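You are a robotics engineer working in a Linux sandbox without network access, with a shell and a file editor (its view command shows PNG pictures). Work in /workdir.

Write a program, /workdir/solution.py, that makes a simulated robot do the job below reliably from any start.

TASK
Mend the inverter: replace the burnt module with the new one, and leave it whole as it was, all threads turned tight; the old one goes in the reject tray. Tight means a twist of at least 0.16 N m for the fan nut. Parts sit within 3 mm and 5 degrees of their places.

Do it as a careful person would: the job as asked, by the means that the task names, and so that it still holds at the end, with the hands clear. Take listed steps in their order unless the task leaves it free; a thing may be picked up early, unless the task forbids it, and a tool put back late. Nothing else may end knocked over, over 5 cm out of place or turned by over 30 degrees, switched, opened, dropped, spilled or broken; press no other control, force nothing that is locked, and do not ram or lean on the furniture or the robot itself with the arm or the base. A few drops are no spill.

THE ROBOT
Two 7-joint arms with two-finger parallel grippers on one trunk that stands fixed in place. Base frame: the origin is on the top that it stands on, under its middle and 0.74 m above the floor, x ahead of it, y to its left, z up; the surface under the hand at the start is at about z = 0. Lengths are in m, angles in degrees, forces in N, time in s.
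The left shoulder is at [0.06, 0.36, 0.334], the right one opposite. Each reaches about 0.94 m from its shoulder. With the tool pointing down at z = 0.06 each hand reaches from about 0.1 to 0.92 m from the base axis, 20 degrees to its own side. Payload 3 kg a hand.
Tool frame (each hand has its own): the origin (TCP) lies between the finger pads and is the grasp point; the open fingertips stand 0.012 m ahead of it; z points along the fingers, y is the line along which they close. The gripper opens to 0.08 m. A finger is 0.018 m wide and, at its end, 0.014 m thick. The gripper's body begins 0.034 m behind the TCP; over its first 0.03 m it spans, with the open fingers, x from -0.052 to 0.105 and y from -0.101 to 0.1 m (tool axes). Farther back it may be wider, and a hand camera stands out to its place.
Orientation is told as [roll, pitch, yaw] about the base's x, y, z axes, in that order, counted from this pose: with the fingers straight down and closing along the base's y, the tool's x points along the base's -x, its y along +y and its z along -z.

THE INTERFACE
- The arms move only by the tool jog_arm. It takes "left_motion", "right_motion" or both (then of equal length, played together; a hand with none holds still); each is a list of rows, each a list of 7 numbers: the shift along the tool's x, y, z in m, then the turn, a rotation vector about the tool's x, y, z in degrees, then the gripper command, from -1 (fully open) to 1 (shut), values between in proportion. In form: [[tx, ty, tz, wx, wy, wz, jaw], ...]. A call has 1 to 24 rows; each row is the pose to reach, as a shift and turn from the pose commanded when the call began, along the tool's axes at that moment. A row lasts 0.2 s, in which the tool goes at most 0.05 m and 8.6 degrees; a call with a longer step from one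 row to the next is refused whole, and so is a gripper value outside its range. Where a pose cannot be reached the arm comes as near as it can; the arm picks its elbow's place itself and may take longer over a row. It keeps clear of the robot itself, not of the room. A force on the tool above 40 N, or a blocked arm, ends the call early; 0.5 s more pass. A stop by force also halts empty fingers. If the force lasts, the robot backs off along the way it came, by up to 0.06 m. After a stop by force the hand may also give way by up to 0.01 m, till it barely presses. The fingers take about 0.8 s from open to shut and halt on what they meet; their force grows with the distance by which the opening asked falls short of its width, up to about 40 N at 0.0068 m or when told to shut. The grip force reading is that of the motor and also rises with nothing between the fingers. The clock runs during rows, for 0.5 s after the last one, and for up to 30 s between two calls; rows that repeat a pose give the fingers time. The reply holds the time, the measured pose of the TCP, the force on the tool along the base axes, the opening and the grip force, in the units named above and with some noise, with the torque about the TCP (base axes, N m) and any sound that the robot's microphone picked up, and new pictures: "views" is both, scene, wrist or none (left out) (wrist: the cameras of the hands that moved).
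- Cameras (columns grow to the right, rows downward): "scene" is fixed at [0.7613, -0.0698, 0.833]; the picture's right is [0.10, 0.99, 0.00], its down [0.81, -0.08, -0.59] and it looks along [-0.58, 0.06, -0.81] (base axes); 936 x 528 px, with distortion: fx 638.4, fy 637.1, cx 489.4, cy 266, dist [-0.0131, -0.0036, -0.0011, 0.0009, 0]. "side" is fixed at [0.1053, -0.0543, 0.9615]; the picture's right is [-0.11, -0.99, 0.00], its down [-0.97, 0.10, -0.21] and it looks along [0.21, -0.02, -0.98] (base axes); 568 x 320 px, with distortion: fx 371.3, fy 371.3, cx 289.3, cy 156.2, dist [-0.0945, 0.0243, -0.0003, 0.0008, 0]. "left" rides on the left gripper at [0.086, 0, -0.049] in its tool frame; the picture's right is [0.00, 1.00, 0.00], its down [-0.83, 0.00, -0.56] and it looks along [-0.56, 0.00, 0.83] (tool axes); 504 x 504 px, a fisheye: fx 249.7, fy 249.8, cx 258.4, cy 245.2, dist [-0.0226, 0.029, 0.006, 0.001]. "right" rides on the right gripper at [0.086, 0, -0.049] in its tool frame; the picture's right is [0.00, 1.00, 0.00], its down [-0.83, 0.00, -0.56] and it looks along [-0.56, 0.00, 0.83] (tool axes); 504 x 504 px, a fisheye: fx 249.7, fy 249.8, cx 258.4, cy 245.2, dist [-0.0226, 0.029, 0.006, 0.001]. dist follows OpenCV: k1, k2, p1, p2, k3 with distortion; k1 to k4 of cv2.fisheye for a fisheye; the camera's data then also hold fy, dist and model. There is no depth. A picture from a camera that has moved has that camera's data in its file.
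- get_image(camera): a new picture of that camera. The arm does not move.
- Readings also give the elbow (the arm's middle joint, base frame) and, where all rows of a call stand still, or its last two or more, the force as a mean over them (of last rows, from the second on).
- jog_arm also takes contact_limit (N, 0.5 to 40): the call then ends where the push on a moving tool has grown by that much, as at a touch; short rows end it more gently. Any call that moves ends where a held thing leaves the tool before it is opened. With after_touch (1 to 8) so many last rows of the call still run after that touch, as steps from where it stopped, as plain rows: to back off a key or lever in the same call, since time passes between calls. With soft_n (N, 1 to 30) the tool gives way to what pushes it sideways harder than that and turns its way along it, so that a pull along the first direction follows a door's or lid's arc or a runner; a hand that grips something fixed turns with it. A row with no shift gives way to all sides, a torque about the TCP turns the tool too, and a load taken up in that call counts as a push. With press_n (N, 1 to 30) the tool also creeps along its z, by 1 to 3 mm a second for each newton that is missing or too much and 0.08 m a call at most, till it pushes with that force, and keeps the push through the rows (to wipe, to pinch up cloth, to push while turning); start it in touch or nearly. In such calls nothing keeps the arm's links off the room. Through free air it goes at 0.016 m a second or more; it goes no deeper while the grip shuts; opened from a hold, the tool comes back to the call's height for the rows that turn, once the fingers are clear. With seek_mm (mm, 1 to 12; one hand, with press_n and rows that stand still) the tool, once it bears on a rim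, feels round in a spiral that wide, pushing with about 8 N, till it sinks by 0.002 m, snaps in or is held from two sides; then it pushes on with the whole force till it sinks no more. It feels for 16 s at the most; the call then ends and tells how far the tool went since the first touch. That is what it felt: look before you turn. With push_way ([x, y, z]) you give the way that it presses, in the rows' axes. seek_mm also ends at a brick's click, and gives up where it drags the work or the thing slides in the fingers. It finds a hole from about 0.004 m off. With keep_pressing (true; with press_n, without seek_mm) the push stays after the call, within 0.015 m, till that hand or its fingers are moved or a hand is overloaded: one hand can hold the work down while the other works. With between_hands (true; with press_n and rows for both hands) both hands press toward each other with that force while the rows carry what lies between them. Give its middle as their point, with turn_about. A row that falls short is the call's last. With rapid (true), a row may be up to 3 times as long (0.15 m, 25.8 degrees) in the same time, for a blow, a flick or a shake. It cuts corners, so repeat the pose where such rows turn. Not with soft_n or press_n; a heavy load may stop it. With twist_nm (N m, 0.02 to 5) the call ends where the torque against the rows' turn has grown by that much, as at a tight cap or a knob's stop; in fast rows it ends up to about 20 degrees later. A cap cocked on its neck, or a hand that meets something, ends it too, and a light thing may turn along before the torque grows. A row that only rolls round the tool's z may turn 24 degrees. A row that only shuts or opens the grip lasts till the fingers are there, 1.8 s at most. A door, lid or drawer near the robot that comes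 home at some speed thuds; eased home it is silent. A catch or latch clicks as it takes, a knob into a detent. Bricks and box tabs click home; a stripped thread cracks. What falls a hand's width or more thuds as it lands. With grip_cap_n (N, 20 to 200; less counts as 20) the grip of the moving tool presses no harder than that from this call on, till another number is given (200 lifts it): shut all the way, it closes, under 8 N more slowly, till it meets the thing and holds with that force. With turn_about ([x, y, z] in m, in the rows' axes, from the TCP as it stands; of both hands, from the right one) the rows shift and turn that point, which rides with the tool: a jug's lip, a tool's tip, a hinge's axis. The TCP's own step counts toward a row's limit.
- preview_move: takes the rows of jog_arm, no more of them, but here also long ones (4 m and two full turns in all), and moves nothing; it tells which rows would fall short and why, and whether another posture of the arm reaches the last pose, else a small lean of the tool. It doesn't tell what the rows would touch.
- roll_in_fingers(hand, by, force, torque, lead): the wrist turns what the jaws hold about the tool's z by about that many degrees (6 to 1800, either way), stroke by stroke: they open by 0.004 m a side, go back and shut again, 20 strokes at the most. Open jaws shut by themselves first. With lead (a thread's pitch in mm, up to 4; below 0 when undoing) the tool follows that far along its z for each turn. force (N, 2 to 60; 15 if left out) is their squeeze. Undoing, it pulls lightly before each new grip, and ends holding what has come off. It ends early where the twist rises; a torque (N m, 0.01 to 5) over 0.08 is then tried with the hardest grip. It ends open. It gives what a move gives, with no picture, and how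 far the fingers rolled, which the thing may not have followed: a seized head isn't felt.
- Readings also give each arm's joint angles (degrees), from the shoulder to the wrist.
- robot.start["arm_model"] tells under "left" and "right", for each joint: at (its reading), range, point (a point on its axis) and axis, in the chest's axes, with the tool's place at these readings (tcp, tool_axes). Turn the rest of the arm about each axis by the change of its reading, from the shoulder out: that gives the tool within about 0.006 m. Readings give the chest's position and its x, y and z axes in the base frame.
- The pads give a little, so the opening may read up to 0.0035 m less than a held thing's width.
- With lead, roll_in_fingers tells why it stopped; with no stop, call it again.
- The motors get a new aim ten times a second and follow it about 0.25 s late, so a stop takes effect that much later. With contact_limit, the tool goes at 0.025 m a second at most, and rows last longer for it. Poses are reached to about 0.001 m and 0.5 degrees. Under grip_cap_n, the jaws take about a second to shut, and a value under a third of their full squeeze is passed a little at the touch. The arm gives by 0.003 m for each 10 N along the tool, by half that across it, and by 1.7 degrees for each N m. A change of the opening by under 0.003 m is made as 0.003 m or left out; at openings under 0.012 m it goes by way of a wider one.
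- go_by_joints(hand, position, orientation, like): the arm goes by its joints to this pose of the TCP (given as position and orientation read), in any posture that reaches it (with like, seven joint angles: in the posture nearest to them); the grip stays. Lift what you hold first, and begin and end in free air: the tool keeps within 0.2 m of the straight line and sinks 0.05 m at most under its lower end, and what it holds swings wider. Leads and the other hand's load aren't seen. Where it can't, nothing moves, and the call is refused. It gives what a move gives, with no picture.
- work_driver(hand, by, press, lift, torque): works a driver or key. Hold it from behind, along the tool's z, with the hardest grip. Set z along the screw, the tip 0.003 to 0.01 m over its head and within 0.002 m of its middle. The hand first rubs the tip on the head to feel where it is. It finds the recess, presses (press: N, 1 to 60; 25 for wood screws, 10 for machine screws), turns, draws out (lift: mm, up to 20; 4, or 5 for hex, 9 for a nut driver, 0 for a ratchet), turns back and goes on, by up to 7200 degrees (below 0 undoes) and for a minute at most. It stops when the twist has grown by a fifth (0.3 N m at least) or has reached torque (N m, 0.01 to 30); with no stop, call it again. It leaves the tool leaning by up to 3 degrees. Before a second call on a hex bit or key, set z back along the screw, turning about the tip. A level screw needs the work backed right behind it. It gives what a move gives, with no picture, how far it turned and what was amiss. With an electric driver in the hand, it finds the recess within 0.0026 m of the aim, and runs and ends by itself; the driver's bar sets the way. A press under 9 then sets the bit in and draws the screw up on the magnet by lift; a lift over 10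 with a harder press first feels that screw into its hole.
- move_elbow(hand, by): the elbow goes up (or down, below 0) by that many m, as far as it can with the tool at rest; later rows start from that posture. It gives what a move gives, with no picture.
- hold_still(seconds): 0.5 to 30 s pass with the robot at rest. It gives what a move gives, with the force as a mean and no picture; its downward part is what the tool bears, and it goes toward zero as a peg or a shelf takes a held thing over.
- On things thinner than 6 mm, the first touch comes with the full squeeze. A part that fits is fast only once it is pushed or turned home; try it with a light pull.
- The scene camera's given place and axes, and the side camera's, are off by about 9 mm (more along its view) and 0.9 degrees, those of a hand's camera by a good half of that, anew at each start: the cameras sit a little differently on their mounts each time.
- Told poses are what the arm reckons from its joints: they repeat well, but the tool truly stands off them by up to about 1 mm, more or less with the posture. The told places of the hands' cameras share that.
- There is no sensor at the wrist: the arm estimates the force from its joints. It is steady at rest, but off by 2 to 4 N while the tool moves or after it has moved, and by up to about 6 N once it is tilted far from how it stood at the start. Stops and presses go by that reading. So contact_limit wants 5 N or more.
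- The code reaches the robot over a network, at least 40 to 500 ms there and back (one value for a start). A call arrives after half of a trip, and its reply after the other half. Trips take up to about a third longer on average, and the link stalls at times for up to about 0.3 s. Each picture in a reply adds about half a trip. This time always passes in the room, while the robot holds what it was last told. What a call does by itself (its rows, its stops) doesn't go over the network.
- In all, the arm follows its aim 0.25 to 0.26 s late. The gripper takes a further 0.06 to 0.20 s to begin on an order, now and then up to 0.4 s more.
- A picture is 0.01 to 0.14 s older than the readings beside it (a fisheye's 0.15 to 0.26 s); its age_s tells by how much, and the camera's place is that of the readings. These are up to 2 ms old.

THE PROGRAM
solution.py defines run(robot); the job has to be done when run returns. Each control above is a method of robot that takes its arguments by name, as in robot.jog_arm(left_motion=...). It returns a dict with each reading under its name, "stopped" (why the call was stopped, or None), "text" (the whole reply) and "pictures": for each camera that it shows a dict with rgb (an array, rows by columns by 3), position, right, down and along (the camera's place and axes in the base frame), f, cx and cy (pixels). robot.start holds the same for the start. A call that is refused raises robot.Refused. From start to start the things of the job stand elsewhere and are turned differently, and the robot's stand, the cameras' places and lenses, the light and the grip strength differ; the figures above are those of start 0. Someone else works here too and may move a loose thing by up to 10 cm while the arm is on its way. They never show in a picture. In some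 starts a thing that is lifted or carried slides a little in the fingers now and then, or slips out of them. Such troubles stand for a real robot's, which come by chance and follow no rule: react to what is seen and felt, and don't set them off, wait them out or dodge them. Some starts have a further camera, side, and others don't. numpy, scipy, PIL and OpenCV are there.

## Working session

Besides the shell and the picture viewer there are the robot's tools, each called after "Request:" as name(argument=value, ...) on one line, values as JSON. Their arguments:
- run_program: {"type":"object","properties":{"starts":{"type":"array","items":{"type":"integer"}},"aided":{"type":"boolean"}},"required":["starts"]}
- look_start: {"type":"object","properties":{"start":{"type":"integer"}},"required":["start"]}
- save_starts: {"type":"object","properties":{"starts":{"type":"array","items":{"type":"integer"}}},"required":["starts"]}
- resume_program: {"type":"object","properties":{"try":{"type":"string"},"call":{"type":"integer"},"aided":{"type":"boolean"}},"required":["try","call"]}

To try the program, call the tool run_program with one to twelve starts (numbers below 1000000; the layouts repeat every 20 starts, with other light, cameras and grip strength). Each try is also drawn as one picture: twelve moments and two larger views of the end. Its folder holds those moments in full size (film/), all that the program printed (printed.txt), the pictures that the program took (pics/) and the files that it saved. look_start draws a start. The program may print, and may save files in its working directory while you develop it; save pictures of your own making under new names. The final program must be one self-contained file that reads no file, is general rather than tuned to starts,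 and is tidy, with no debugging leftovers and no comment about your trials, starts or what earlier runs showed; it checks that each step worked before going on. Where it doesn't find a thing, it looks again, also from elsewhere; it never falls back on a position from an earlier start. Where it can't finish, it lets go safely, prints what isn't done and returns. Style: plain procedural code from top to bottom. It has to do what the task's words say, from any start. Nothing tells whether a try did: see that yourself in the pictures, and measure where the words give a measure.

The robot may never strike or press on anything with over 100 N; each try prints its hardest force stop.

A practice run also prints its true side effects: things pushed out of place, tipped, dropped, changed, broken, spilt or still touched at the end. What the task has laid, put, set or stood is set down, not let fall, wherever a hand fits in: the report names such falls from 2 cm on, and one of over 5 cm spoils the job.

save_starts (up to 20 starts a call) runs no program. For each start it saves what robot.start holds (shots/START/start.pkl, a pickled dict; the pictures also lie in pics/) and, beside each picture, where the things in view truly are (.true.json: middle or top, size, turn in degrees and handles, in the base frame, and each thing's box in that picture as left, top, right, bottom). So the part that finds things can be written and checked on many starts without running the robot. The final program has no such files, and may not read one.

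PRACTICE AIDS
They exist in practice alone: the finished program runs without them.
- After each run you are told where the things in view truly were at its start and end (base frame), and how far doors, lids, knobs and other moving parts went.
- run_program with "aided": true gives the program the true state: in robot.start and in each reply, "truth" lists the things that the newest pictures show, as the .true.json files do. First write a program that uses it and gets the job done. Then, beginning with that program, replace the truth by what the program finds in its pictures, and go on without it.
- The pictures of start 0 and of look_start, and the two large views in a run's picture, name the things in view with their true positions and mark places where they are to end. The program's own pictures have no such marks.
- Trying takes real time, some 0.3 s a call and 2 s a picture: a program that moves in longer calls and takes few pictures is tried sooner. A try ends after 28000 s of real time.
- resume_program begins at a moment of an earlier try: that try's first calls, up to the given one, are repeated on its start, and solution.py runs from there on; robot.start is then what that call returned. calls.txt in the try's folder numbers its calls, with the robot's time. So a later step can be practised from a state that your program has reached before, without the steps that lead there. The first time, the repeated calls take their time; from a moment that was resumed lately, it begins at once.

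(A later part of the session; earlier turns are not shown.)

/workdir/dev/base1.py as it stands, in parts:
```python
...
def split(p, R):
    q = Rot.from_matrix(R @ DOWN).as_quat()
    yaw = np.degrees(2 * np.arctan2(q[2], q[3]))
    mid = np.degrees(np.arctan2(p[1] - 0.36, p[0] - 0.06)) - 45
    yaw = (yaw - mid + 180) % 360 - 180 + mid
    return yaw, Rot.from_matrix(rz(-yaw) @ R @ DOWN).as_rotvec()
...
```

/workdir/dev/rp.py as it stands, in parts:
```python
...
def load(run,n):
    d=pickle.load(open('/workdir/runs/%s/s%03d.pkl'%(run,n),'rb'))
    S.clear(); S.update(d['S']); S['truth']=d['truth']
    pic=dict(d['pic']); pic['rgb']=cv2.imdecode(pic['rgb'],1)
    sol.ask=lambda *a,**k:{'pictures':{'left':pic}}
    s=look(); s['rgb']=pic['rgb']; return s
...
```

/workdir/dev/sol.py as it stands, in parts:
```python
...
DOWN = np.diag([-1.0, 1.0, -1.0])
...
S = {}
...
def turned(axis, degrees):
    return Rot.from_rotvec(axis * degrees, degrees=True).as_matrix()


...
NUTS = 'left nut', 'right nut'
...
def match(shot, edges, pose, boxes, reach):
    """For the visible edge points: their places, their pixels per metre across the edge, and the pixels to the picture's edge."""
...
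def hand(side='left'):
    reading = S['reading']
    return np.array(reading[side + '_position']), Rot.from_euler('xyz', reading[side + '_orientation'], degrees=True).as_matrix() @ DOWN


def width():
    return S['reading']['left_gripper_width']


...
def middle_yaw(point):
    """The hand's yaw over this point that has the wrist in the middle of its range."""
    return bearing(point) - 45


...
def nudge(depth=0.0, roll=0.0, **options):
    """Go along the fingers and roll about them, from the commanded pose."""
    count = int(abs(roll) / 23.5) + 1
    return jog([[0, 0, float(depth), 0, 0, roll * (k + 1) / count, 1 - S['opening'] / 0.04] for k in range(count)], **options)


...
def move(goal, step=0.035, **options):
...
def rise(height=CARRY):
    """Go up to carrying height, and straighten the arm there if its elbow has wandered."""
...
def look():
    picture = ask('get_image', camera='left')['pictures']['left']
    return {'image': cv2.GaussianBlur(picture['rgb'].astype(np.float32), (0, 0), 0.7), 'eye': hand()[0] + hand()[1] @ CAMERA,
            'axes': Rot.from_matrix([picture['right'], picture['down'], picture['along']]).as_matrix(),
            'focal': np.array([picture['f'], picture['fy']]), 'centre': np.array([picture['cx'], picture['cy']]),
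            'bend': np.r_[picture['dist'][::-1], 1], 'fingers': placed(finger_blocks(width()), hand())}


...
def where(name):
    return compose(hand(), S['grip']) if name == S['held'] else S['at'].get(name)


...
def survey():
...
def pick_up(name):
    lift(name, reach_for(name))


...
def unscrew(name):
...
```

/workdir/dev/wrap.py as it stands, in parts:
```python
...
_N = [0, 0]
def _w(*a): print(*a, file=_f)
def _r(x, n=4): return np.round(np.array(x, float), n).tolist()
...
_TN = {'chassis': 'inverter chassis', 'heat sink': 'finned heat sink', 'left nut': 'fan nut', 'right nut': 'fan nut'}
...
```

```bash
cd /workdir && for st in 0 2 9 10 16; do echo "== $st $(grep mount runs/023_start$st/log.txt)"; grep "inhand\|>> start_nut\|>> fit_part\|!! line_up" runs/023_start$st/log.txt | sed 's/\[\([0-9.]*\), [0-9., ]*\] slide/q\1 slide/' | cut -c1-170 | awk '/fit_part/{f=1} f' | head -${N:-24}; done
```

```text
== 0 mount [-5.29, 2.23, -8.45] [0.03, -0.33, -0.19]
>> fit_part ['new module']
  inhand new module True q1.0 slide [0.1, -3.9, 0.6] [-12.1, -11.4, -89.4] [379.3, 369.0, 126.5] y-90.0 t0.6 err [0.3, 0.0, -0.5] yaw 90.0 tilt 1
>> fit_part ['new module']
>> fit_part ['new module']
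  inhand new module True q0.85 slide [0.1, 0.7, 0.1] [-0.1, -0.3, 0.3] [304.3, 45.9, 127.2] y0.3 t0.6 err [0.3, -1.1, 0.2] yaw 180.0 tilt 0
  inhand new module True q0.93 slide [0.1, 0.7, 0.4] [-0.5, -0.0, 0.2] [303.0, 45.0, 50.2] y0.2 t0.2 err [-0.0, -1.0, 0.2] yaw 180.0 tilt 1
  inhand new module True q0.95 slide [0.0, 0.7, 0.2] [-0.2, 0.1, 0.3] [303.7, 45.8, 49.5] y-0.2 t0.7 err [0.7, -0.2, -0.5] yaw 179.0 tilt 1
>> fit_part ['heat sink']
  inhand heat sink True q0.9 slide [0.1, -0.2, -0.3] [0.3, 0.2, 0.2] [302.8, 44.8, 127.3] y-0.0 t0.3 err [0.8, -0.2, 0.3] yaw 0.0 tilt 0
  inhand heat sink True q0.95 slide [0.0, -0.3, -0.2] [0.2, 0.3, 0.2] [303.4, 46.2, 104.1] y0.4 t0.2 err [0.4, 0.2, 0.1] yaw 0.0 tilt 0
>> fit_part ['fan bracket']
  inhand fan bracket True q0.68 slide [0.2, -0.1, 1.1] [-0.4, -0.2, 0.0] [303.6, 45.4, 132.1] y0.0 t0.4 err [0.6, 0.4, -0.9] yaw 0.0 tilt 1
  inhand fan bracket True q0.75 slide [0.1, -0.0, -1.2] [-0.4, -0.1, 0.3] [303.4, 45.4, 95.5] y0.6 t0.3 err [0.4, 0.4, 0.5] yaw 0.0 tilt 0
  inhand fan bracket True q0.72 slide [0.1, -0.1, -1.2] [-0.6, -0.1, 0.3] [303.4, 45.2, 98.3] y0.1 t0.1 err [0.4, 0.2, 0.3] yaw 0.0 tilt 0
>> start_nut ['left nut']
  inhand left nut True q0.81 slide [0.1, -0.4, 0.6] [-0.0, 0.0, -0.0] [304.2, 107.8, 132.4] y138.6 t0.4 err [0.2, 0.8, 0.4] yaw 71.0 tilt 1
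  inhand left nut True q0.81 slide [0.2, -1.5, -0.2] [0.0, 0.0, -0.0] [304.6, 108.2, 95.5] y139.0 t0.2 err [0.6, 1.2, -0.5] yaw 71.0 tilt 0
!! line_up the left nut has shifted in the fingers
  inhand left nut True q0.69 slide [0.3, -0.3, 0.6] [0.0, 0.0, -0.0] [209.1, 49.5, 132.6] y90.5 t0.4 err [0.1, 0.5, -0.4] yaw 23.0 tilt 1
>> start_nut ['left nut']
  inhand left nut True q0.81 slide [0.1, -0.4, 0.2] [-0.0, -0.0, -0.0] [303.8, 107.8, 132.2] y139.1 t0.2 err [-0.2, 0.8, 0.2] yaw 71.0 tilt 0
  inhand left nut True q0.84 slide [0.1, -1.7, -0.7] [-0.0, 0.0, 0.0] [305.3, 108.2, 95.3] y139.0 t0.4 err [1.3, 1.2, -0.7] yaw 71.0 tilt 1
!! line_up the left nut has shifted in the fingers
  inhand left nut True q0.72 slide [0.2, -0.5, 0.2] [-0.0, 0.0, 0.0] [208.5, 50.5, 132.6] y89.9 t0.1 err [0.5, 0.5, 0.6] yaw 22.0 tilt 0
== 2 mount [2.02, -2.29, 2.14] [-0.31, -0.29, -0.26]
>> fit_part ['new module']
  inhand new module True q0.84 slide [0.1, -3.5, 0.6] [-14.9, 0.1, 0.0] [360.0, -270.1, 126.8] y-89.7 t0.7 err [-2.0, -0.1, -0.2] yaw 90.0 tilt 1
  inhand new module True q0.92 slide [0.1, 0.3, 0.0] [-0.1, -0.5, 0.2] [252.1, 46.0, 126.5] y0.2 t0.3 err [0.1, -1.0, 0.5] yaw 0.0 tilt 0
  inhand new module True q0.89 slide [0.2, 0.3, 0.0] [-0.0, -0.4, 0.2] [253.4, 45.5, 49.4] y-0.3 t0.4 err [-0.6, -0.5, 0.4] yaw 0.0 tilt 1
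>> fit_part ['heat sink']
  inhand heat sink True q0.76 slide [0.3, 0.1, -0.7] [0.0, -0.1, 0.1] [253.3, 46.4, 127.7] y-0.2 t0.2 err [-0.7, -0.6, 0.7] yaw 0.0 tilt 0
  inhand heat sink True q0.81 slide [0.2, 0.2, -0.9] [0.4, -0.1, 0.1] [253.2, 46.1, 103.7] y-0.2 t0.7 err [-0.8, 0.1, 0.7] yaw 0.0 tilt 0
  inhand heat sink True q0.83 slide [0.2, 0.3, -1.0] [0.5, -0.0, 0.0] [252.6, 45.0, 104.3] y-0.1 t0.3 err [-0.4, -0.0, 0.3] yaw 0.0 tilt 0
>> fit_part ['fan bracket']
  inhand fan bracket True q0.73 slide [0.2, 0.6, 0.1] [-0.4, 0.2, 0.1] [252.9, 45.6, 131.4] y0.3 t0.4 err [-0.1, -0.4, 0.4] yaw 0.0 tilt 0
  inhand fan bracket True q0.71 slide [0.0, 0.7, 0.0] [-0.4, 0.4, -0.1] [253.3, 45.6, 97.7] y-0.4 t0.6 err [0.3, -0.4, -0.3] yaw 0.0 tilt 0
>> start_nut ['left nut']
  inhand left nut True q0.72 slide [0.2, -1.8, -2.4] [-0.0, -0.0, 0.0] [254.3, 108.7, 129.9] y132.2 t0.1 err [1.3, 1.7, -1.1] yaw 74.0 tilt 0
!! line_up the left nut has shifted in the fingers
  inhand left nut True q0.66 slide [0.2, -0.3, -1.8] [0.0, 0.0, 0.0] [151.8, -169.0, 130.4] y0.4 t0.2 err [-0.2, -1.0, -0.6] yaw -58.0 tilt 0
>> start_nut ['left nut']
  inhand left nut True q0.75 slide [0.1, -1.0, -1.8] [-0.0, 0.0, 0.0] [253.9, 108.3, 131.4] y132.2 t0.1 err [-0.1, 1.3, -0.6] yaw 72.0 tilt 0
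  inhand left nut True q0.72 slide [0.3, -0.3, -1.2] [-0.0, -0.0, 0.0] [252.3, 107.6, 97.2] y132.2 t0.1 err [-0.7, 0.6, 0.2] yaw 72.0 tilt 0
  inhand left nut True q0.72 slide [0.2, -1.7, -2.0] [-0.0, 0.0, 0.0] [254.4, 108.8, 95.3] y132.2 t0.1 err [0.4, 0.8, -0.7] yaw 72.0 tilt 0
!! line_up the left nut has shifted in the fingers
  inhand left nut True q0.59 slide [0.3, -3.0, -3.2] [-0.0, -0.0, 0.0] [150.9, -171.6, 129.3] y0.4 t0.5 err [-0.1, -2.6, -1.7] yaw -60.0 tilt 0
>> start_nut ['left nut']
  inhand left nut True q0.66 slide [0.3, -1.6, -2.1] [-0.0, -0.0, 0.0] [254.1, 109.6, 130.8] y132.2 t0.1 err [1.1, 1.6, -0.2] yaw 71.0 tilt 0
!! line_up the left nut has shifted in the fingers
== 9 mount [4.83, -2.41, -4.88] [0.33, -0.04, -0.16]
>> fit_part ['new module']
  inhand new module True q1.0 slide [0.2, -4.5, 0.5] [-11.6, -12.1, -89.7] [380.2, 368.3, 123.8] y-90.4 t0.2 err [0.2, -0.7, -0.2] yaw 270.0 tilt 1
>> fit_part ['new module']
  inhand new module True q0.82 slide [0.1, 0.1, 0.2] [-0.2, 0.1, -0.2] [306.4, 44.3, 125.2] y-0.2 t0.3 err [0.4, -1.7, 0.2] yaw 0.0 tilt 0
  inhand new module True q0.95 slide [0.3, 0.0, 0.4] [-0.5, -0.0, -0.0] [304.9, 44.0, 49.7] y-0.1 t0.4 err [0.9, -1.0, -0.3] yaw 0.0 tilt 0
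>> fit_part ['heat sink']
  inhand heat sink True q0.92 slide [0.4, 0.8, -0.1] [-0.1, -0.0, 0.0] [304.3, 44.2, 126.9] y-0.2 t0.2 err [0.3, -0.8, 0.9] yaw 0.0 tilt 0
  inhand heat sink True q0.98 slide [0.2, 0.7, -0.0] [-0.1, -0.0, -0.1] [303.8, 44.4, 104.5] y-0.3 t0.2 err [0.8, 0.4, 0.5] yaw 0.0 tilt 0
>> fit_part ['fan bracket']
  inhand fan bracket True q0.7 slide [0.3, 0.6, 0.4] [-0.1, -0.7, -0.1] [303.3, 45.7, 131.9] y-0.4 t0.4 err [0.3, -0.3, -0.1] yaw 0.0 tilt 0
  inhand fan bracket True q0.69 slide [0.2, 0.7, 0.4] [-0.3, -0.8, -0.1] [304.0, 44.6, 98.2] y-0.4 t0.1 err [1.0, -0.4, 0.2] yaw 0.0 tilt 0
>> start_nut ['left nut']
  inhand left nut True q0.75 slide [0.2, -1.4, -1.4] [0.0, -0.0, -0.0] [305.5, 107.2, 131.2] y138.9 t0.2 err [1.5, 1.2, -0.8] yaw 26.0 tilt 2
!! line_up the left nut has shifted in the fingers
  inhand left nut True q0.72 slide [0.4, -1.0, -0.6] [0.0, -0.0, -0.0] [209.4, 40.1, 131.5] y89.8 t0.1 err [1.4, 0.1, -0.5] yaw -23.0 tilt 1
>> start_nut ['left nut']
  inhand left nut True q0.81 slide [-0.1, -2.3, -1.3] [0.0, 0.0, -0.0] [306.3, 107.8, 131.4] y138.8 t0.1 err [1.3, 0.8, -0.6] yaw 26.0 tilt 1
!! line_up the left nut has shifted in the fingers
  inhand left nut True q0.78 slide [0.0, -0.9, -0.2] [0.0, 0.0, -0.0] [208.7, 40.2, 132.2] y90.3 t0.2 err [0.7, -0.8, 0.2] yaw -23.0 tilt 1
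>> start_nut ['left nut']
  inhand left nut True q0.81 slide [0.0, -2.0, -1.5] [0.0, 0.0, -0.0] [305.7, 108.8, 130.3] y139.1 t0.1 err [1.7, 0.8, -0.7] yaw 26.0 tilt 1
!! line_up the left nut has shifted in the fingers
  inhand left nut True q0.69 slide [0.1, -2.1, -1.1] [-0.0, 0.0, -0.0] [209.7, 39.9, 131.4] y90.2 t0.4 err [1.7, -0.1, -0.6] yaw -23.0 tilt 1
>> start_nut ['left nut']
== 10 mount [-2.36, 1.05, -4.48] [0.01, -0.46, -0.3]
>> fit_part ['new module']
  inhand new module True q0.77 slide [-0.0, 3.0, 0.6] [11.6, 11.8, -89.7] [359.4, -301.0, 125.2] y-45.4 t0.3 err [2.4, -1.0, 1.2] yaw 134.0 tilt 1
  inhand new module True q0.82 slide [0.2, -0.1, -0.2] [-0.4, -0.3, 0.2] [255.6, 44.3, 124.9] y0.3 t0.8 err [0.6, -0.7, 0.9] yaw 180.0 tilt 0
  inhand new module True q0.97 slide [0.2, -0.0, -0.2] [-0.6, -0.3, 0.3] [255.3, 44.1, 49.4] y0.4 t0.3 err [1.3, -0.9, 0.4] yaw 180.0 tilt 1
>> fit_part ['heat sink']
  inhand heat sink True q0.89 slide [0.3, 0.1, -0.1] [0.0, 0.3, 0.2] [254.7, 44.6, 126.8] y0.5 t0.4 err [0.7, -0.4, 0.8] yaw 0.0 tilt 0
  inhand heat sink True q0.92 slide [0.2, 0.1, -0.1] [-0.0, 0.1, 0.0] [255.2, 45.3, 103.8] y0.3 t0.3 err [1.2, 0.3, 0.8] yaw 0.0 tilt 0
>> fit_part ['fan bracket']
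  inhand fan bracket True q0.81 slide [0.2, 0.4, -3.3] [-0.4, 0.0, -0.1] [255.7, 45.5, 128.2] y0.3 t0.3 err [1.7, -0.5, 0.2] yaw 0.0 tilt 0
  inhand fan bracket True q0.84 slide [0.1, 0.4, -3.4] [-0.3, 0.1, 0.0] [255.1, 45.1, 98.8] y-0.1 t0.4 err [1.1, 0.1, -0.2] yaw -1.0 tilt 0
>> start_nut ['left nut']
  inhand left nut True q0.79 slide [-0.2, 0.0, 0.5] [-0.0, -0.0, 0.0] [256.0, 105.4, 131.9] y132.3 t0.2 err [1.0, 0.4, -0.1] yaw 80.0 tilt 0
  inhand left nut True q0.81 slide [0.1, -0.8, 0.1] [0.0, -0.0, 0.0] [255.0, 107.5, 94.9] y132.7 t0.2 err [2.0, 0.5, -0.1] yaw 80.0 tilt 0
  inhand left nut True q0.82 slide [0.2, -0.0, 0.6] [0.0, -0.0, 0.0] [254.4, 106.4, 96.0] y132.7 t0.2 err [1.4, 0.4, 0.0] yaw 80.0 tilt 0
>> start_nut ['right nut']
  inhand right nut True q0.63 slide [0.4, -0.5, -2.2] [0.0, 0.0, -0.0] [255.6, -16.3, 130.5] y122.1 t0.4 err [0.6, -0.3, -0.5] yaw 72.0 tilt 0
  inhand right nut True q0.67 slide [0.2, -1.4, -2.6] [-0.0, -0.0, -0.0] [254.8, -16.3, 96.1] y122.1 t0.4 err [1.8, 0.7, -0.9] yaw 72.0 tilt 0
!! line_up the right nut has shifted in the fingers
  inhand right nut True q0.66 slide [0.4, -0.6, -1.8] [-0.0, -0.0, -0.0] [150.6, -139.6, 130.3] y0.3 t0.5 err [1.6, -0.6, 0.3] yaw -50.0 tilt 1
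>> start_nut ['right nut']
  inhand right nut True q0.63 slide [0.2, 1.1, -0.9] [0.0, 0.0, -0.0] [253.7, -17.2, 131.3] y121.9 t0.1 err [-0.3, -0.2, 1.3] yaw 72.0 tilt 0
  inhand right nut True q0.66 slide [0.1, -0.5, -1.9] [-0.0, -0.0, -0.0] [255.8, -16.1, 95.4] y122.4 t0.4 err [0.8, -0.1, 0.4] yaw 72.0 tilt 1
  inhand right nut True q0.66 slide [0.1, -1.1, -2.2] [-0.0, 0.0, -0.0] [255.5, -17.2, 96.1] y121.9 t0.4 err [1.5, -0.2, 0.1] yaw 71.0 tilt 1
== 16 mount [-2.97, 2.67, 4.1] [0.94, -0.17, -0.04]
>> fit_part ['new module']
  inhand new module True q0.84 slide [0.1, 0.0, 0.3] [0.2, -0.3, -0.0] [354.4, -4.7, 125.5] y0.6 t0.4 err [0.4, 0.3, 0.5] yaw 0.0 tilt 0
  inhand new module True q0.95 slide [0.2, -0.1, 0.3] [-0.1, -0.5, 0.0] [355.0, -4.2, 49.7] y0.6 t0.2 err [1.0, -0.2, -0.3] yaw 0.0 tilt 0
>> fit_part ['heat sink']
  inhand heat sink True q0.84 slide [0.0, 0.6, 0.1] [0.2, 0.2, 0.4] [354.4, -4.4, 128.2] y0.4 t0.5 err [0.4, 0.6, 0.2] yaw 0.0 tilt 0
  inhand heat sink True q0.88 slide [0.1, 0.7, -0.0] [0.3, -0.0, 0.3] [354.4, -4.7, 103.5] y0.3 t0.4 err [0.4, 0.3, 0.5] yaw 0.0 tilt 0
>> fit_part ['fan bracket']
  inhand fan bracket True q0.7 slide [0.1, 0.2, 0.5] [0.1, 0.5, 0.0] [354.5, -4.4, 132.0] y0.6 t0.9 err [0.5, -0.4, -0.0] yaw 0.0 tilt 1
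  inhand fan bracket True q0.71 slide [0.2, 0.2, 0.6] [0.0, 0.6, 0.2] [353.8, -5.6, 98.0] y0.3 t0.3 err [0.8, 0.4, -0.0] yaw 0.0 tilt 0
>> start_nut ['left nut']
  inhand left nut True q0.75 slide [0.1, -1.3, -0.5] [0.0, -0.0, -0.0] [354.8, 59.1, 132.7] y139.0 t0.1 err [0.8, 1.1, -0.3] yaw 72.0 tilt 0
  inhand left nut True q0.78 slide [0.2, -1.4, -0.6] [0.0, 0.0, -0.0] [354.6, 57.6, 96.0] y139.1 t0.3 err [1.6, 1.6, -0.0] yaw 72.0 tilt 0
!! line_up the left nut has shifted in the fingers
  inhand left nut True q0.81 slide [0.1, -0.2, 0.3] [-0.0, -0.0, -0.0] [258.8, -10.1, 132.9] y90.0 t0.2 err [0.8, -0.1, 0.9] yaw 23.0 tilt 0
>> start_nut ['left nut']
  inhand left nut True q0.75 slide [0.1, -1.9, -0.2] [0.0, -0.0, -0.0] [355.7, 59.3, 132.9] y138.9 t0.2 err [1.7, 1.3, -0.1] yaw 71.0 tilt 0
!! line_up the left nut has shifted in the fingers
  inhand left nut True q0.81 slide [0.2, -1.9, -0.1] [0.0, -0.0, -0.0] [260.7, -10.5, 132.2] y90.2 t0.4 err [1.7, 0.5, 0.2] yaw 23.0 tilt 1
>> start_nut ['left nut']
  inhand left nut True q0.75 slide [-0.0, -2.1, -0.2] [0.0, 0.0, -0.0] [356.0, 59.5, 132.9] y139.2 t0.2 err [1.0, 1.5, -1.1] yaw 71.0 tilt 0
!! line_up the left nut has shifted in the fingers
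  inhand left nut True q0.81 slide [0.1, -1.7, 0.2] [-0.0, -0.0, -0.0] [259.1, -10.5, 132.7] y90.2 t0.1 err [1.1, -0.5, -0.3] yaw 23.0 tilt 0
>> start_nut ['left nut']
  inhand left nut True q0.75 slide [0.1, -1.9, -0.6] [-0.0, 0.0, -0.0] [356.0, 58.5, 130.8] y138.8 t0.1 err [2.0, 1.5, -1.2] yaw 71.0 tilt 0
```

```bash
cd /workdir && F='s/\[[-0-9,]*\] *$//; s/the commanded pose is now.*//; s/F\[[^]]*\] T[-0-9.]* //; s/\[\([0-9.]*\), [0-9., ]*\] slide/q\1 slide/'; awk '/>> fit_part/{f=1} f' runs/023_start1/log.txt | grep -v "preview \['every\|  shot\|>> choose\|>> free" | sed "$F" | cut -c1-170 | grep -v "^[0-9]* t" | head -50; echo; grep -n -m1 -B14 -A6 "!! .*fell short" runs/023_start17/log.txt | cut -c1-330
```

```text
>> fit_part ['new module']
<< choose_grasp [0.0, 0.0, 14.0] y0.0 t180.0
  see new module 0.016 True [1.0, 1.0, 0.51] [251.4, -40.8, 18.1] y10.2 t0.4 err [0.4, 0.2, 0.1] yaw 190.0 tilt 0 0.1s
  see new module 0.016 True [0.84, 0.84, 0.43] [251.4, -40.7, 17.9] y10.4 t0.3 err [0.4, 0.3, -0.1] yaw 190.0 tilt 0 0.1s
>> lay_aside 
<< free_spot [490.0, -50.0, 18.0] y0.0 t0.0
  inhand new module True q0.94 slide [0.0, -0.7, -0.0] [-0.6, -0.2, -89.8] [490.6, -51.2, 125.9] y-0.1 t1.0 err [0.6, -0.2, -0.1] yaw 180.0 tilt 1
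<< free_spot [490.0, -50.0, 18.0] y0.0 t0.0
>> set_down 
  see new module 0.016 True [0.99, 0.99, 0.49] [490.1, -50.2, 17.4] y0.1 t0.3 err [0.1, -0.2, -0.6] yaw 180.0 tilt 0 0.0s
<< choose_grasp [0.0, 0.0, 14.0] y0.0 t180.0
  see new module 0.016 True [0.99, 0.99, 0.51] [490.0, -50.2, 17.5] y0.1 t0.2 err [-0.0, -0.2, -0.5] yaw 180.0 tilt 0 0.0s
  see new module 0.016 True [1.0, 1.0, 0.59] [490.3, -50.1, 17.9] y0.3 t0.6 err [0.3, -0.1, -0.1] yaw 180.0 tilt 0 0.0s
>> line_up ['new module', 0.014]
  inhand new module True q0.81 slide [0.1, -0.1, -0.1] [-0.0, -0.4, -90.0] [353.7, -55.5, 125.6] y0.5 t0.6 err [0.7, -0.5, 0.6] yaw 180.0 tilt 0
!! line_up the new module has shifted in the fingers
!! fit_part the new module has shifted in the fingers
>> withdraw 
>> lay_aside 
<< free_spot [490.0, -50.0, 18.0] y0.0 t0.0
  inhand new module True q0.94 slide [0.0, -0.3, -0.1] [-0.3, -0.4, -90.6] [490.8, -50.6, 126.4] y-0.8 t0.1 err [0.8, 0.4, 0.4] yaw 179.0 tilt 0
<< free_spot [490.0, -50.0, 18.0] y0.0 t0.0
>> set_down 
  see new module 0.016 True [0.99, 0.99, 0.5] [490.1, -50.5, 17.1] y0.3 t0.6 err [1.1, -0.5, -0.9] yaw 180.0 tilt 0 0.0s
>> fit_part ['new module']
<< choose_grasp [0.0, 0.0, 14.0] y0.0 t180.0
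  see new module 0.016 True [0.99, 0.99, 0.5] [490.1, -50.5, 17.1] y0.4 t0.5 err [1.1, -0.5, -0.9] yaw 180.0 tilt 0 0.1s
  see new module 0.016 True [1.0, 1.0, 0.59] [490.1, -50.0, 17.9] y0.5 t0.5 err [1.1, 0.0, -0.1] yaw 180.0 tilt 0 0.1s
>> lay_aside 
<< free_spot [490.0, -50.0, 18.0] y0.0 t0.0
  inhand new module True q0.91 slide [0.1, 0.0, -0.4] [-0.5, -0.3, -90.2] [489.6, -49.8, 126.2] y0.1 t0.5 err [0.6, 0.2, 0.2] yaw 180.0 tilt 0
<< free_spot [490.0, -50.0, 18.0] y0.0 t0.0
>> set_down 
  see new module 0.016 True [0.99, 0.99, 0.49] [490.0, -50.2, 17.2] y0.3 t0.3 err [-0.0, -0.2, -0.8] yaw 180.0 tilt 0 0.0s
<< choose_grasp [0.0, 0.0, 14.0] y0.0 t180.0
  see new module 0.016 True [0.99, 0.99, 0.51] [490.0, -50.3, 17.3] y0.2 t0.6 err [-0.0, -0.3, -0.7] yaw 180.0 tilt 0 0.1s
  see new module 0.016 True [1.0, 1.0, 0.61] [490.1, -49.9, 17.9] y0.5 t0.3 err [0.1, 0.1, -0.1] yaw 180.0 tilt 0 0.0s
>> line_up ['new module', 0.014]
  inhand new module True q0.78 slide [0.1, 0.3, -0.1] [-0.4, -0.8, -90.2] [353.8, -55.0, 125.6] y0.0 t1.0 err [0.8, 0.0, 0.6] yaw 180.0 tilt 1
!! line_up the new module has shifted in the fingers
!! fit_part the new module has shifted in the fingers
>> withdraw 
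>> lay_aside 
<< free_spot [490.0, -50.0, 18.0] y0.0 t0.0
  inhand new module True q0.86 slide [0.2, 0.2, -0.4] [-0.4, -0.9, -90.3] [490.1, -50.1, 125.8] y-0.3 t0.3 err [1.1, -0.1, -0.2] yaw 179.0 tilt 0
<< free_spot [490.0, -50.0, 18.0] y0.0 t0.0
>> set_down 
  see new module 0.016 True [1.0, 1.0, 0.51] [489.6, -50.9, 17.2] y-0.1 t0.5 err [0.6, 0.1, -0.8] yaw 180.0 tilt 0 0.0s
>> fit_part ['new module']
<< choose_grasp [0.0, 0.0, 14.0] y0.0 t180.0

292-  preview ['left hand would fall short: row 6, 7 (row 6: the arm would meet the other arm; short by 0.051 m and 19.0 degrees; no clear posture reaches the last pose from here; it does with the tool turned by [-7.']
293-  preview ['left hand would fall short: row 8, 9 (row 8: the arm would meet the other arm; short by 0.032 m and 16.0 degrees; no clear posture reaches the last pose from here; it does with the tool turned by [-7.']
294-  preview ['every row is in reach']
295-<< place_in_tray [262.2, -371.8, 22.0] y-60.1 t0.0
296-207 t355 jog n11 [263.2, -371.6, 140.2] [0.2, -0.3, -150.0] F[1.8, 0.4, 1.6] T0.1 w35.3 37.7 [38,75,71,65,-68,79,-51] 
297-  shot 24
298-  inhand burnt module True [0.95, 0.95, 0.95, 0.95] slide [0.2, -1.5, 0.1] [-0.8, -0.1, -0.3] [262.0, -372.6, 126.3] y-60.3 t1.1 err [-0.0, -0.6, -0.7] yaw -60.0 tilt 1
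299-  see reject tray 0.016 True [0.83, 0.81, 0.57] [235.4, -372.1, 20.2] y-0.1 t0.1 err [-1.6, -2.1, -2.8] yaw 0.0 tilt 0 0.1s
300->> set_down []
301-209 t360 jog n19 [263.1, -371.5, 51.7] [-0.2, 0.6, -150.0] F[0.8, -0.6, -0.9] T0.0 w35.3 38.0 [40,82,66,62,-71,74,-51] 
302-210 t363 jog n12 [262.9, -371.6, 36.1] [-0.3, 1.0, -150.0] F[-0.2, -0.5, 2.3] T-0.01 w35.3 37.7 [42,83,65,61,-71,73,-52] ["stopped in row 11 (left hand): the force on the tool changed by as much as was asked; the commanded pose now lies on the row's line, as far along as the tool got"]
303-211 t364 jog n1 [263.8, -370.7, 36.1] [-0.3, 1.0, -150.0] F[-1.0, -0.2, 1.3] T-0.01 w49.3 0.1 [41,83,65,62,-71,73,-52] 
304-212 t366 jog n4 [263.5, -371.3, 55.8] [-0.3, 1.0, -150.0] F[0.1, -1.0, 0.3] T-0.06 w49.3 0.1 [41,81,65,62,-70,74,-52] 
305-213 t368 jog n6 [263.1, -370.9, 131.7] [-0.3, 0.9, -150.0] F[0.2, -1.0, 1.4] T0.05 w49.3 0.1 [37,82,79,64,-78,85,-50] 
306:!! set_down the hand fell short of its goal
307-!! reject the hand fell short of its goal
308->> withdraw []
309-214 t369 jog n1 [262.9, -370.8, 131.6] [0.1, 1.2, -150.0] F[0.2, -1.1, 1.4] T0.06 w63.3 0.0 [37,82,79,65,-78,84,-50] 
310-215 t370 jog n2 [262.9, -370.8, 131.6] [0.1, 1.2, -150.0] F[0.3, -1.1, 1.3] T0.06 w63.3 0.1 [37,82,79,65,-78,84,-50] 
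311-!! withdraw the hand fell short of its goal
312->> withdraw []
```

```bash
cd /workdir && cat > dev/tight.py <<'EOF'
import sys,re
for run in sys.argv[1:]:
    L=open('/workdir/runs/%s/log.txt'%run).read().split('\n'); print('==',run); cur=None
    for l in L:
        if l.startswith('>> stalls'): cur=[l[11:17]]
        elif l.startswith(('<< stalls','!! stalls')): print(' '.join(cur),l[10:]); cur=None
        elif cur is not None:
            m=re.match(r'\d+ t(\d+) jog n1 \[(.*?)\] \[(.*?)\] F\[(.*?)\] T(\S+) w(\S+) (\S+) \S+ ?(.*)',l)
            if m and float(m[6])<27: cur.append('%s/%s%s'%(m[6],m[5],m[8][:30]))
            m=re.match(r'  see chassis.*?\] (\[.*?\] y\S+)',l)
            if m and len(cur)==1: cur.append(m[1])
EOF
python3 dev/tight.py 023_start2 023_start10; for st in 0 2 10; do echo == $st; grep ">> start_nut\|holds_on [TF]\|>> run_down\|>> line_up\|heard" runs/023_start$st/log.txt | awk '/fit_part|line_up/{f=1} f' | sed 's/ jog .*heard/ heard/' | cut -c1-60 | tr '\n' ';'; echo; done
```

```text
== 023_start2
'left  [253.3, 48.2, 0.1] y-1.3 22.4/-0.19 22.4/-0.02 22.1/-0.1 22.1/-0.05 22.1/-0.26 22.1/-0.1 22.1/-0.14 22.1/-0.09 22.1/0.04 22.1/-0.03 False
'right [253.9, 48.3, 0.2] y-1.3 22.1/-0.17 22.1/-0.02 22.1/-0.07 21.8/-0.09 21.8/-0.06 21.6/-0.08 21.6/-0.07 21.6/-0.07 21.6/-0.04 21.6/-0.1 False
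'left  [253.6, 48.5, 0.1] y-1.3 22.1/-0.07 22.1/-0.22 22.1/-0.03 22.1/-0.06 22.1/-0.05 22.1/-0.09 21.8/-0.08 21.8/-0.07 21.8/-0.1 21.8/0.13 False
'right [253.8, 48.4, 0.3] y-1.2 21.6/-0.09 21.6/-0.04 21.6/0.04 21.6/0.16 21.6/0.21 21.6/0.08 21.6/0.16 21.6/0.1 21.6/0.22 21.6/0.2 False
'left  [253.5, 48.6, -0.1] y-1.3 21.8/-0.03 21.6/0.06 21.8/0.08 21.8/0.3 21.8/0.32 23.4/0.02 22.9/-0.18 21.8/0.13 23.1/0.02 True
'right [253.8, 48.2, 0.2] y-1.3 21.6/0.08 22.1/0.16 23.1/0.1 22.9/-0.16 21.8/0.43 23.1/0.04 True
== 023_start10
'left  [254.8, 44.7, 0.6] y0.2 23.0/0.17 23.0/0.12 23.0/0.04 23.0/0.15 23.0/0.17 23.0/0.08 23.0/0.06 23.0/0.1 23.0/0.27 23.0/0.24 False
'right [254.4, 44.6, 0.2] y0.1 22.4/0.04 22.4/0.01 22.4/0.17 22.4/0.17 22.4/0.15 22.2/0.04 22.2/0.03 22.2/0.04 22.2/0.07 22.0/0.18 False
'left  [255.2, 44.9, 0.7] y0.1 23.0/0.17 23.0/0.1 23.0/0.11 23.0/0.11 23.0/0.21 23.0/0.06 23.0/0.02 23.0/0.13 23.0/0.09 23.0/0.14 False
'right [254.1, 44.9, 0.0] y0.1 22.2/0.16 22.0/0.22 22.0/0.21 22.0/0.39 22.0/0.29 22.0/0.35 22.0/0.24 22.0/0.3 22.0/0.26 22.0/0.4 False
'left  [255.1, 44.9, 0.5] y0.1 23.0/0.22 23.2/0.4 22.8/0.28 21.8/0.39 21.6/0.45 21.6/0.58 21.6/0.37 21.8/0.61 23.2/0.3 22.6/0.14 False
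'right [254.4, 44.7, 0.3] y0.1 22.0/0.19 23.2/0.41 22.6/0.02 21.8/0.53 23.2/0.44 True
'left  [254.9, 44.9, 0.6] y0.0 22.6/0.01 21.8/0.47 23.2/0.31 22.8/0.14 21.8/0.37 23.2/0.43 True
'right [254.2, 44.8, 0.2] y0.0 22.0/0.33 23.2/0.33 22.8/0.3 21.6/0.37 22.8/0.42 True
== 0
>> line_up ['new module', 0.014];275 t484 heard: snap'];>> line_up ['heat sink', 0.044];>> line_up ['fan bracket', 0.014];>> run_down ['left nut'];>> start_nut ['left nut'];>> line_up ['left nut', 0.011, np.float64(48.938506534483224;>> run_down ['left nut'];>> start_nut ['left nut'];>> line_up ['left nut', 0.011, np.float64(48.98499981184631);>> run_down ['left nut'];>> start_nut ['left nut'];>> line_up ['left nut', 0.011, np.float64(49.01903858248353);>> run_down ['left nut'];>> start_nut ['left nut'];>> line_up ['left nut', 0.011, np.float64(48.989582446814296;<< holds_on True;<< holds_on True;>> run_down ['right nut'];>> start_nut ['right nut'];>> run_down ['right nut'];>> start_nut ['right nut'];>> run_down ['right nut'];>> start_nut ['right nut'];>> run_down ['right nut'];>> start_nut ['right nut'];>> run_down ['right nut'];>> start_nut ['right nut'];
== 2
>> line_up ['new module', 0.014];256 t443 heard: snap'];>> line_up ['heat sink', 0.044];>> line_up ['fan bracket', 0.014];>> run_down ['left nut'];>> start_nut ['left nut'];>> line_up ['left nut', 0.011, np.float64(42.42680717360892);>> run_down ['left nut'];>> start_nut ['left nut'];>> line_up ['left nut', 0.011, np.float64(42.42680717360892);>> run_down ['left nut'];>> start_nut ['left nut'];>> line_up ['left nut', 0.011, np.float64(42.45788215516828);>> run_down ['left nut'];>> start_nut ['left nut'];>> line_up ['left nut', 0.011, np.float64(42.45788215516828);<< holds_on True;<< holds_on True;>> run_down ['right nut'];>> start_nut ['right nut'];>>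 line_up ['right nut', 0.011, np.float64(32.18372693171194;>> run_down ['right nut'];>> start_nut ['right nut'];>> line_up ['right nut', 0.011, np.float64(32.18372693171194;>> run_down ['right nut'];>> start_nut ['right nut'];>> line_up ['right nut', 0.011, np.float64(32.18372693171194;<< holds_on True;<< holds_on True;
== 10
>> line_up ['new module', 0.014];396 t526 heard: snap'];>> line_up ['heat sink', 0.044];>> line_up ['fan bracket', 0.014];>> run_down ['left nut'];>> start_nut ['left nut'];>> line_up ['left nut', 0.011, np.float64(42.540467796306956;<< holds_on True;<< holds_on True;>> run_down ['right nut'];>> start_nut ['right nut'];>> line_up ['right nut', 0.011, np.float64(32.44416371954659;>> run_down ['right nut'];>> start_nut ['right nut'];>> line_up ['right nut', 0.011, np.float64(32.30935335807763;<< holds_on True;<< holds_on True;
```

```bash
cd /workdir
cat > dev/h_drop1.py <<'EOF'

def _shots(name, p):
    for k, yaw in enumerate((0, 110, -110)):
        S['opening'] = 0.08
        try:
            rise(); move((np.r_[p[:2], 0.17], turned(Z, middle_yaw(p) + yaw) @ DOWN))
        except Trouble as t: _w('!!', t)
        look(); _w('DATA', name, _N[1], _r(p), [(t['centre'], t['yaw'], t.get('tilt')) for t in S['truth'] if t['name'] == _TN.get(name, name)])
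def _drop(name, shift, lean=0):
    p, R = hand()
    goal = p + shift, R @ turned(Y, lean)
    move(goal)
    S['opening'] = min(.08, width() + 0.02); nudge()
    S['at'][name], S['held'] = where(name), None
    _shots(name, goal[0])
def run(robot):
    S.update(robot=robot, reading=robot.start, opening=0.08, mount=np.zeros(6), at={}, held=None, grip=None, spots={}, blocked=[], far=1.0, strokes={},
             fitted={'burnt module', 'heat sink', 'fan bracket', *NUTS})
    rng = np.random.default_rng(int(abs(robot.start['left_position'][0] * 1e4 + robot.start['right_position'][1] * 1e5)))
    survey()
    c = where('chassis')[0]
    try:
        pick_up('new module')
        p = c + [rng.uniform(-.06, .08), rng.uniform(-.22, -.1), 0.16]
        move((p, turned(Z, middle_yaw(p) + rng.uniform(-60, 60)) @ turned(Y, rng.uniform(45, 100)) @ DOWN))
        _drop('new module', np.zeros(3))
    except Trouble as t: _w('!!', t); S['held'] = None
    for name in NUTS:
        try:
            rise(); unscrew(name)
            if name == 'left nut': _drop(name, np.r_[rng.normal(0, .001, 2), -rng.uniform(0, .035)])
            else: _drop(name, np.r_[rng.uniform(-.06, .06), rng.uniform(-.05, .03), 0])
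        except Trouble as t: _w('!!', t); S['held'] = None
    try:
        pick_up('fan bracket')
        _drop('fan bracket', np.r_[rng.uniform(-.06, .06, 2) * rng.choice([.05, 1]), 0])
    except Trouble as t: _w('!!', t)
EOF
cat dev/sol.py dev/wrap.py dev/h_drop1.py > solution.py
```

```text
(no output)
```

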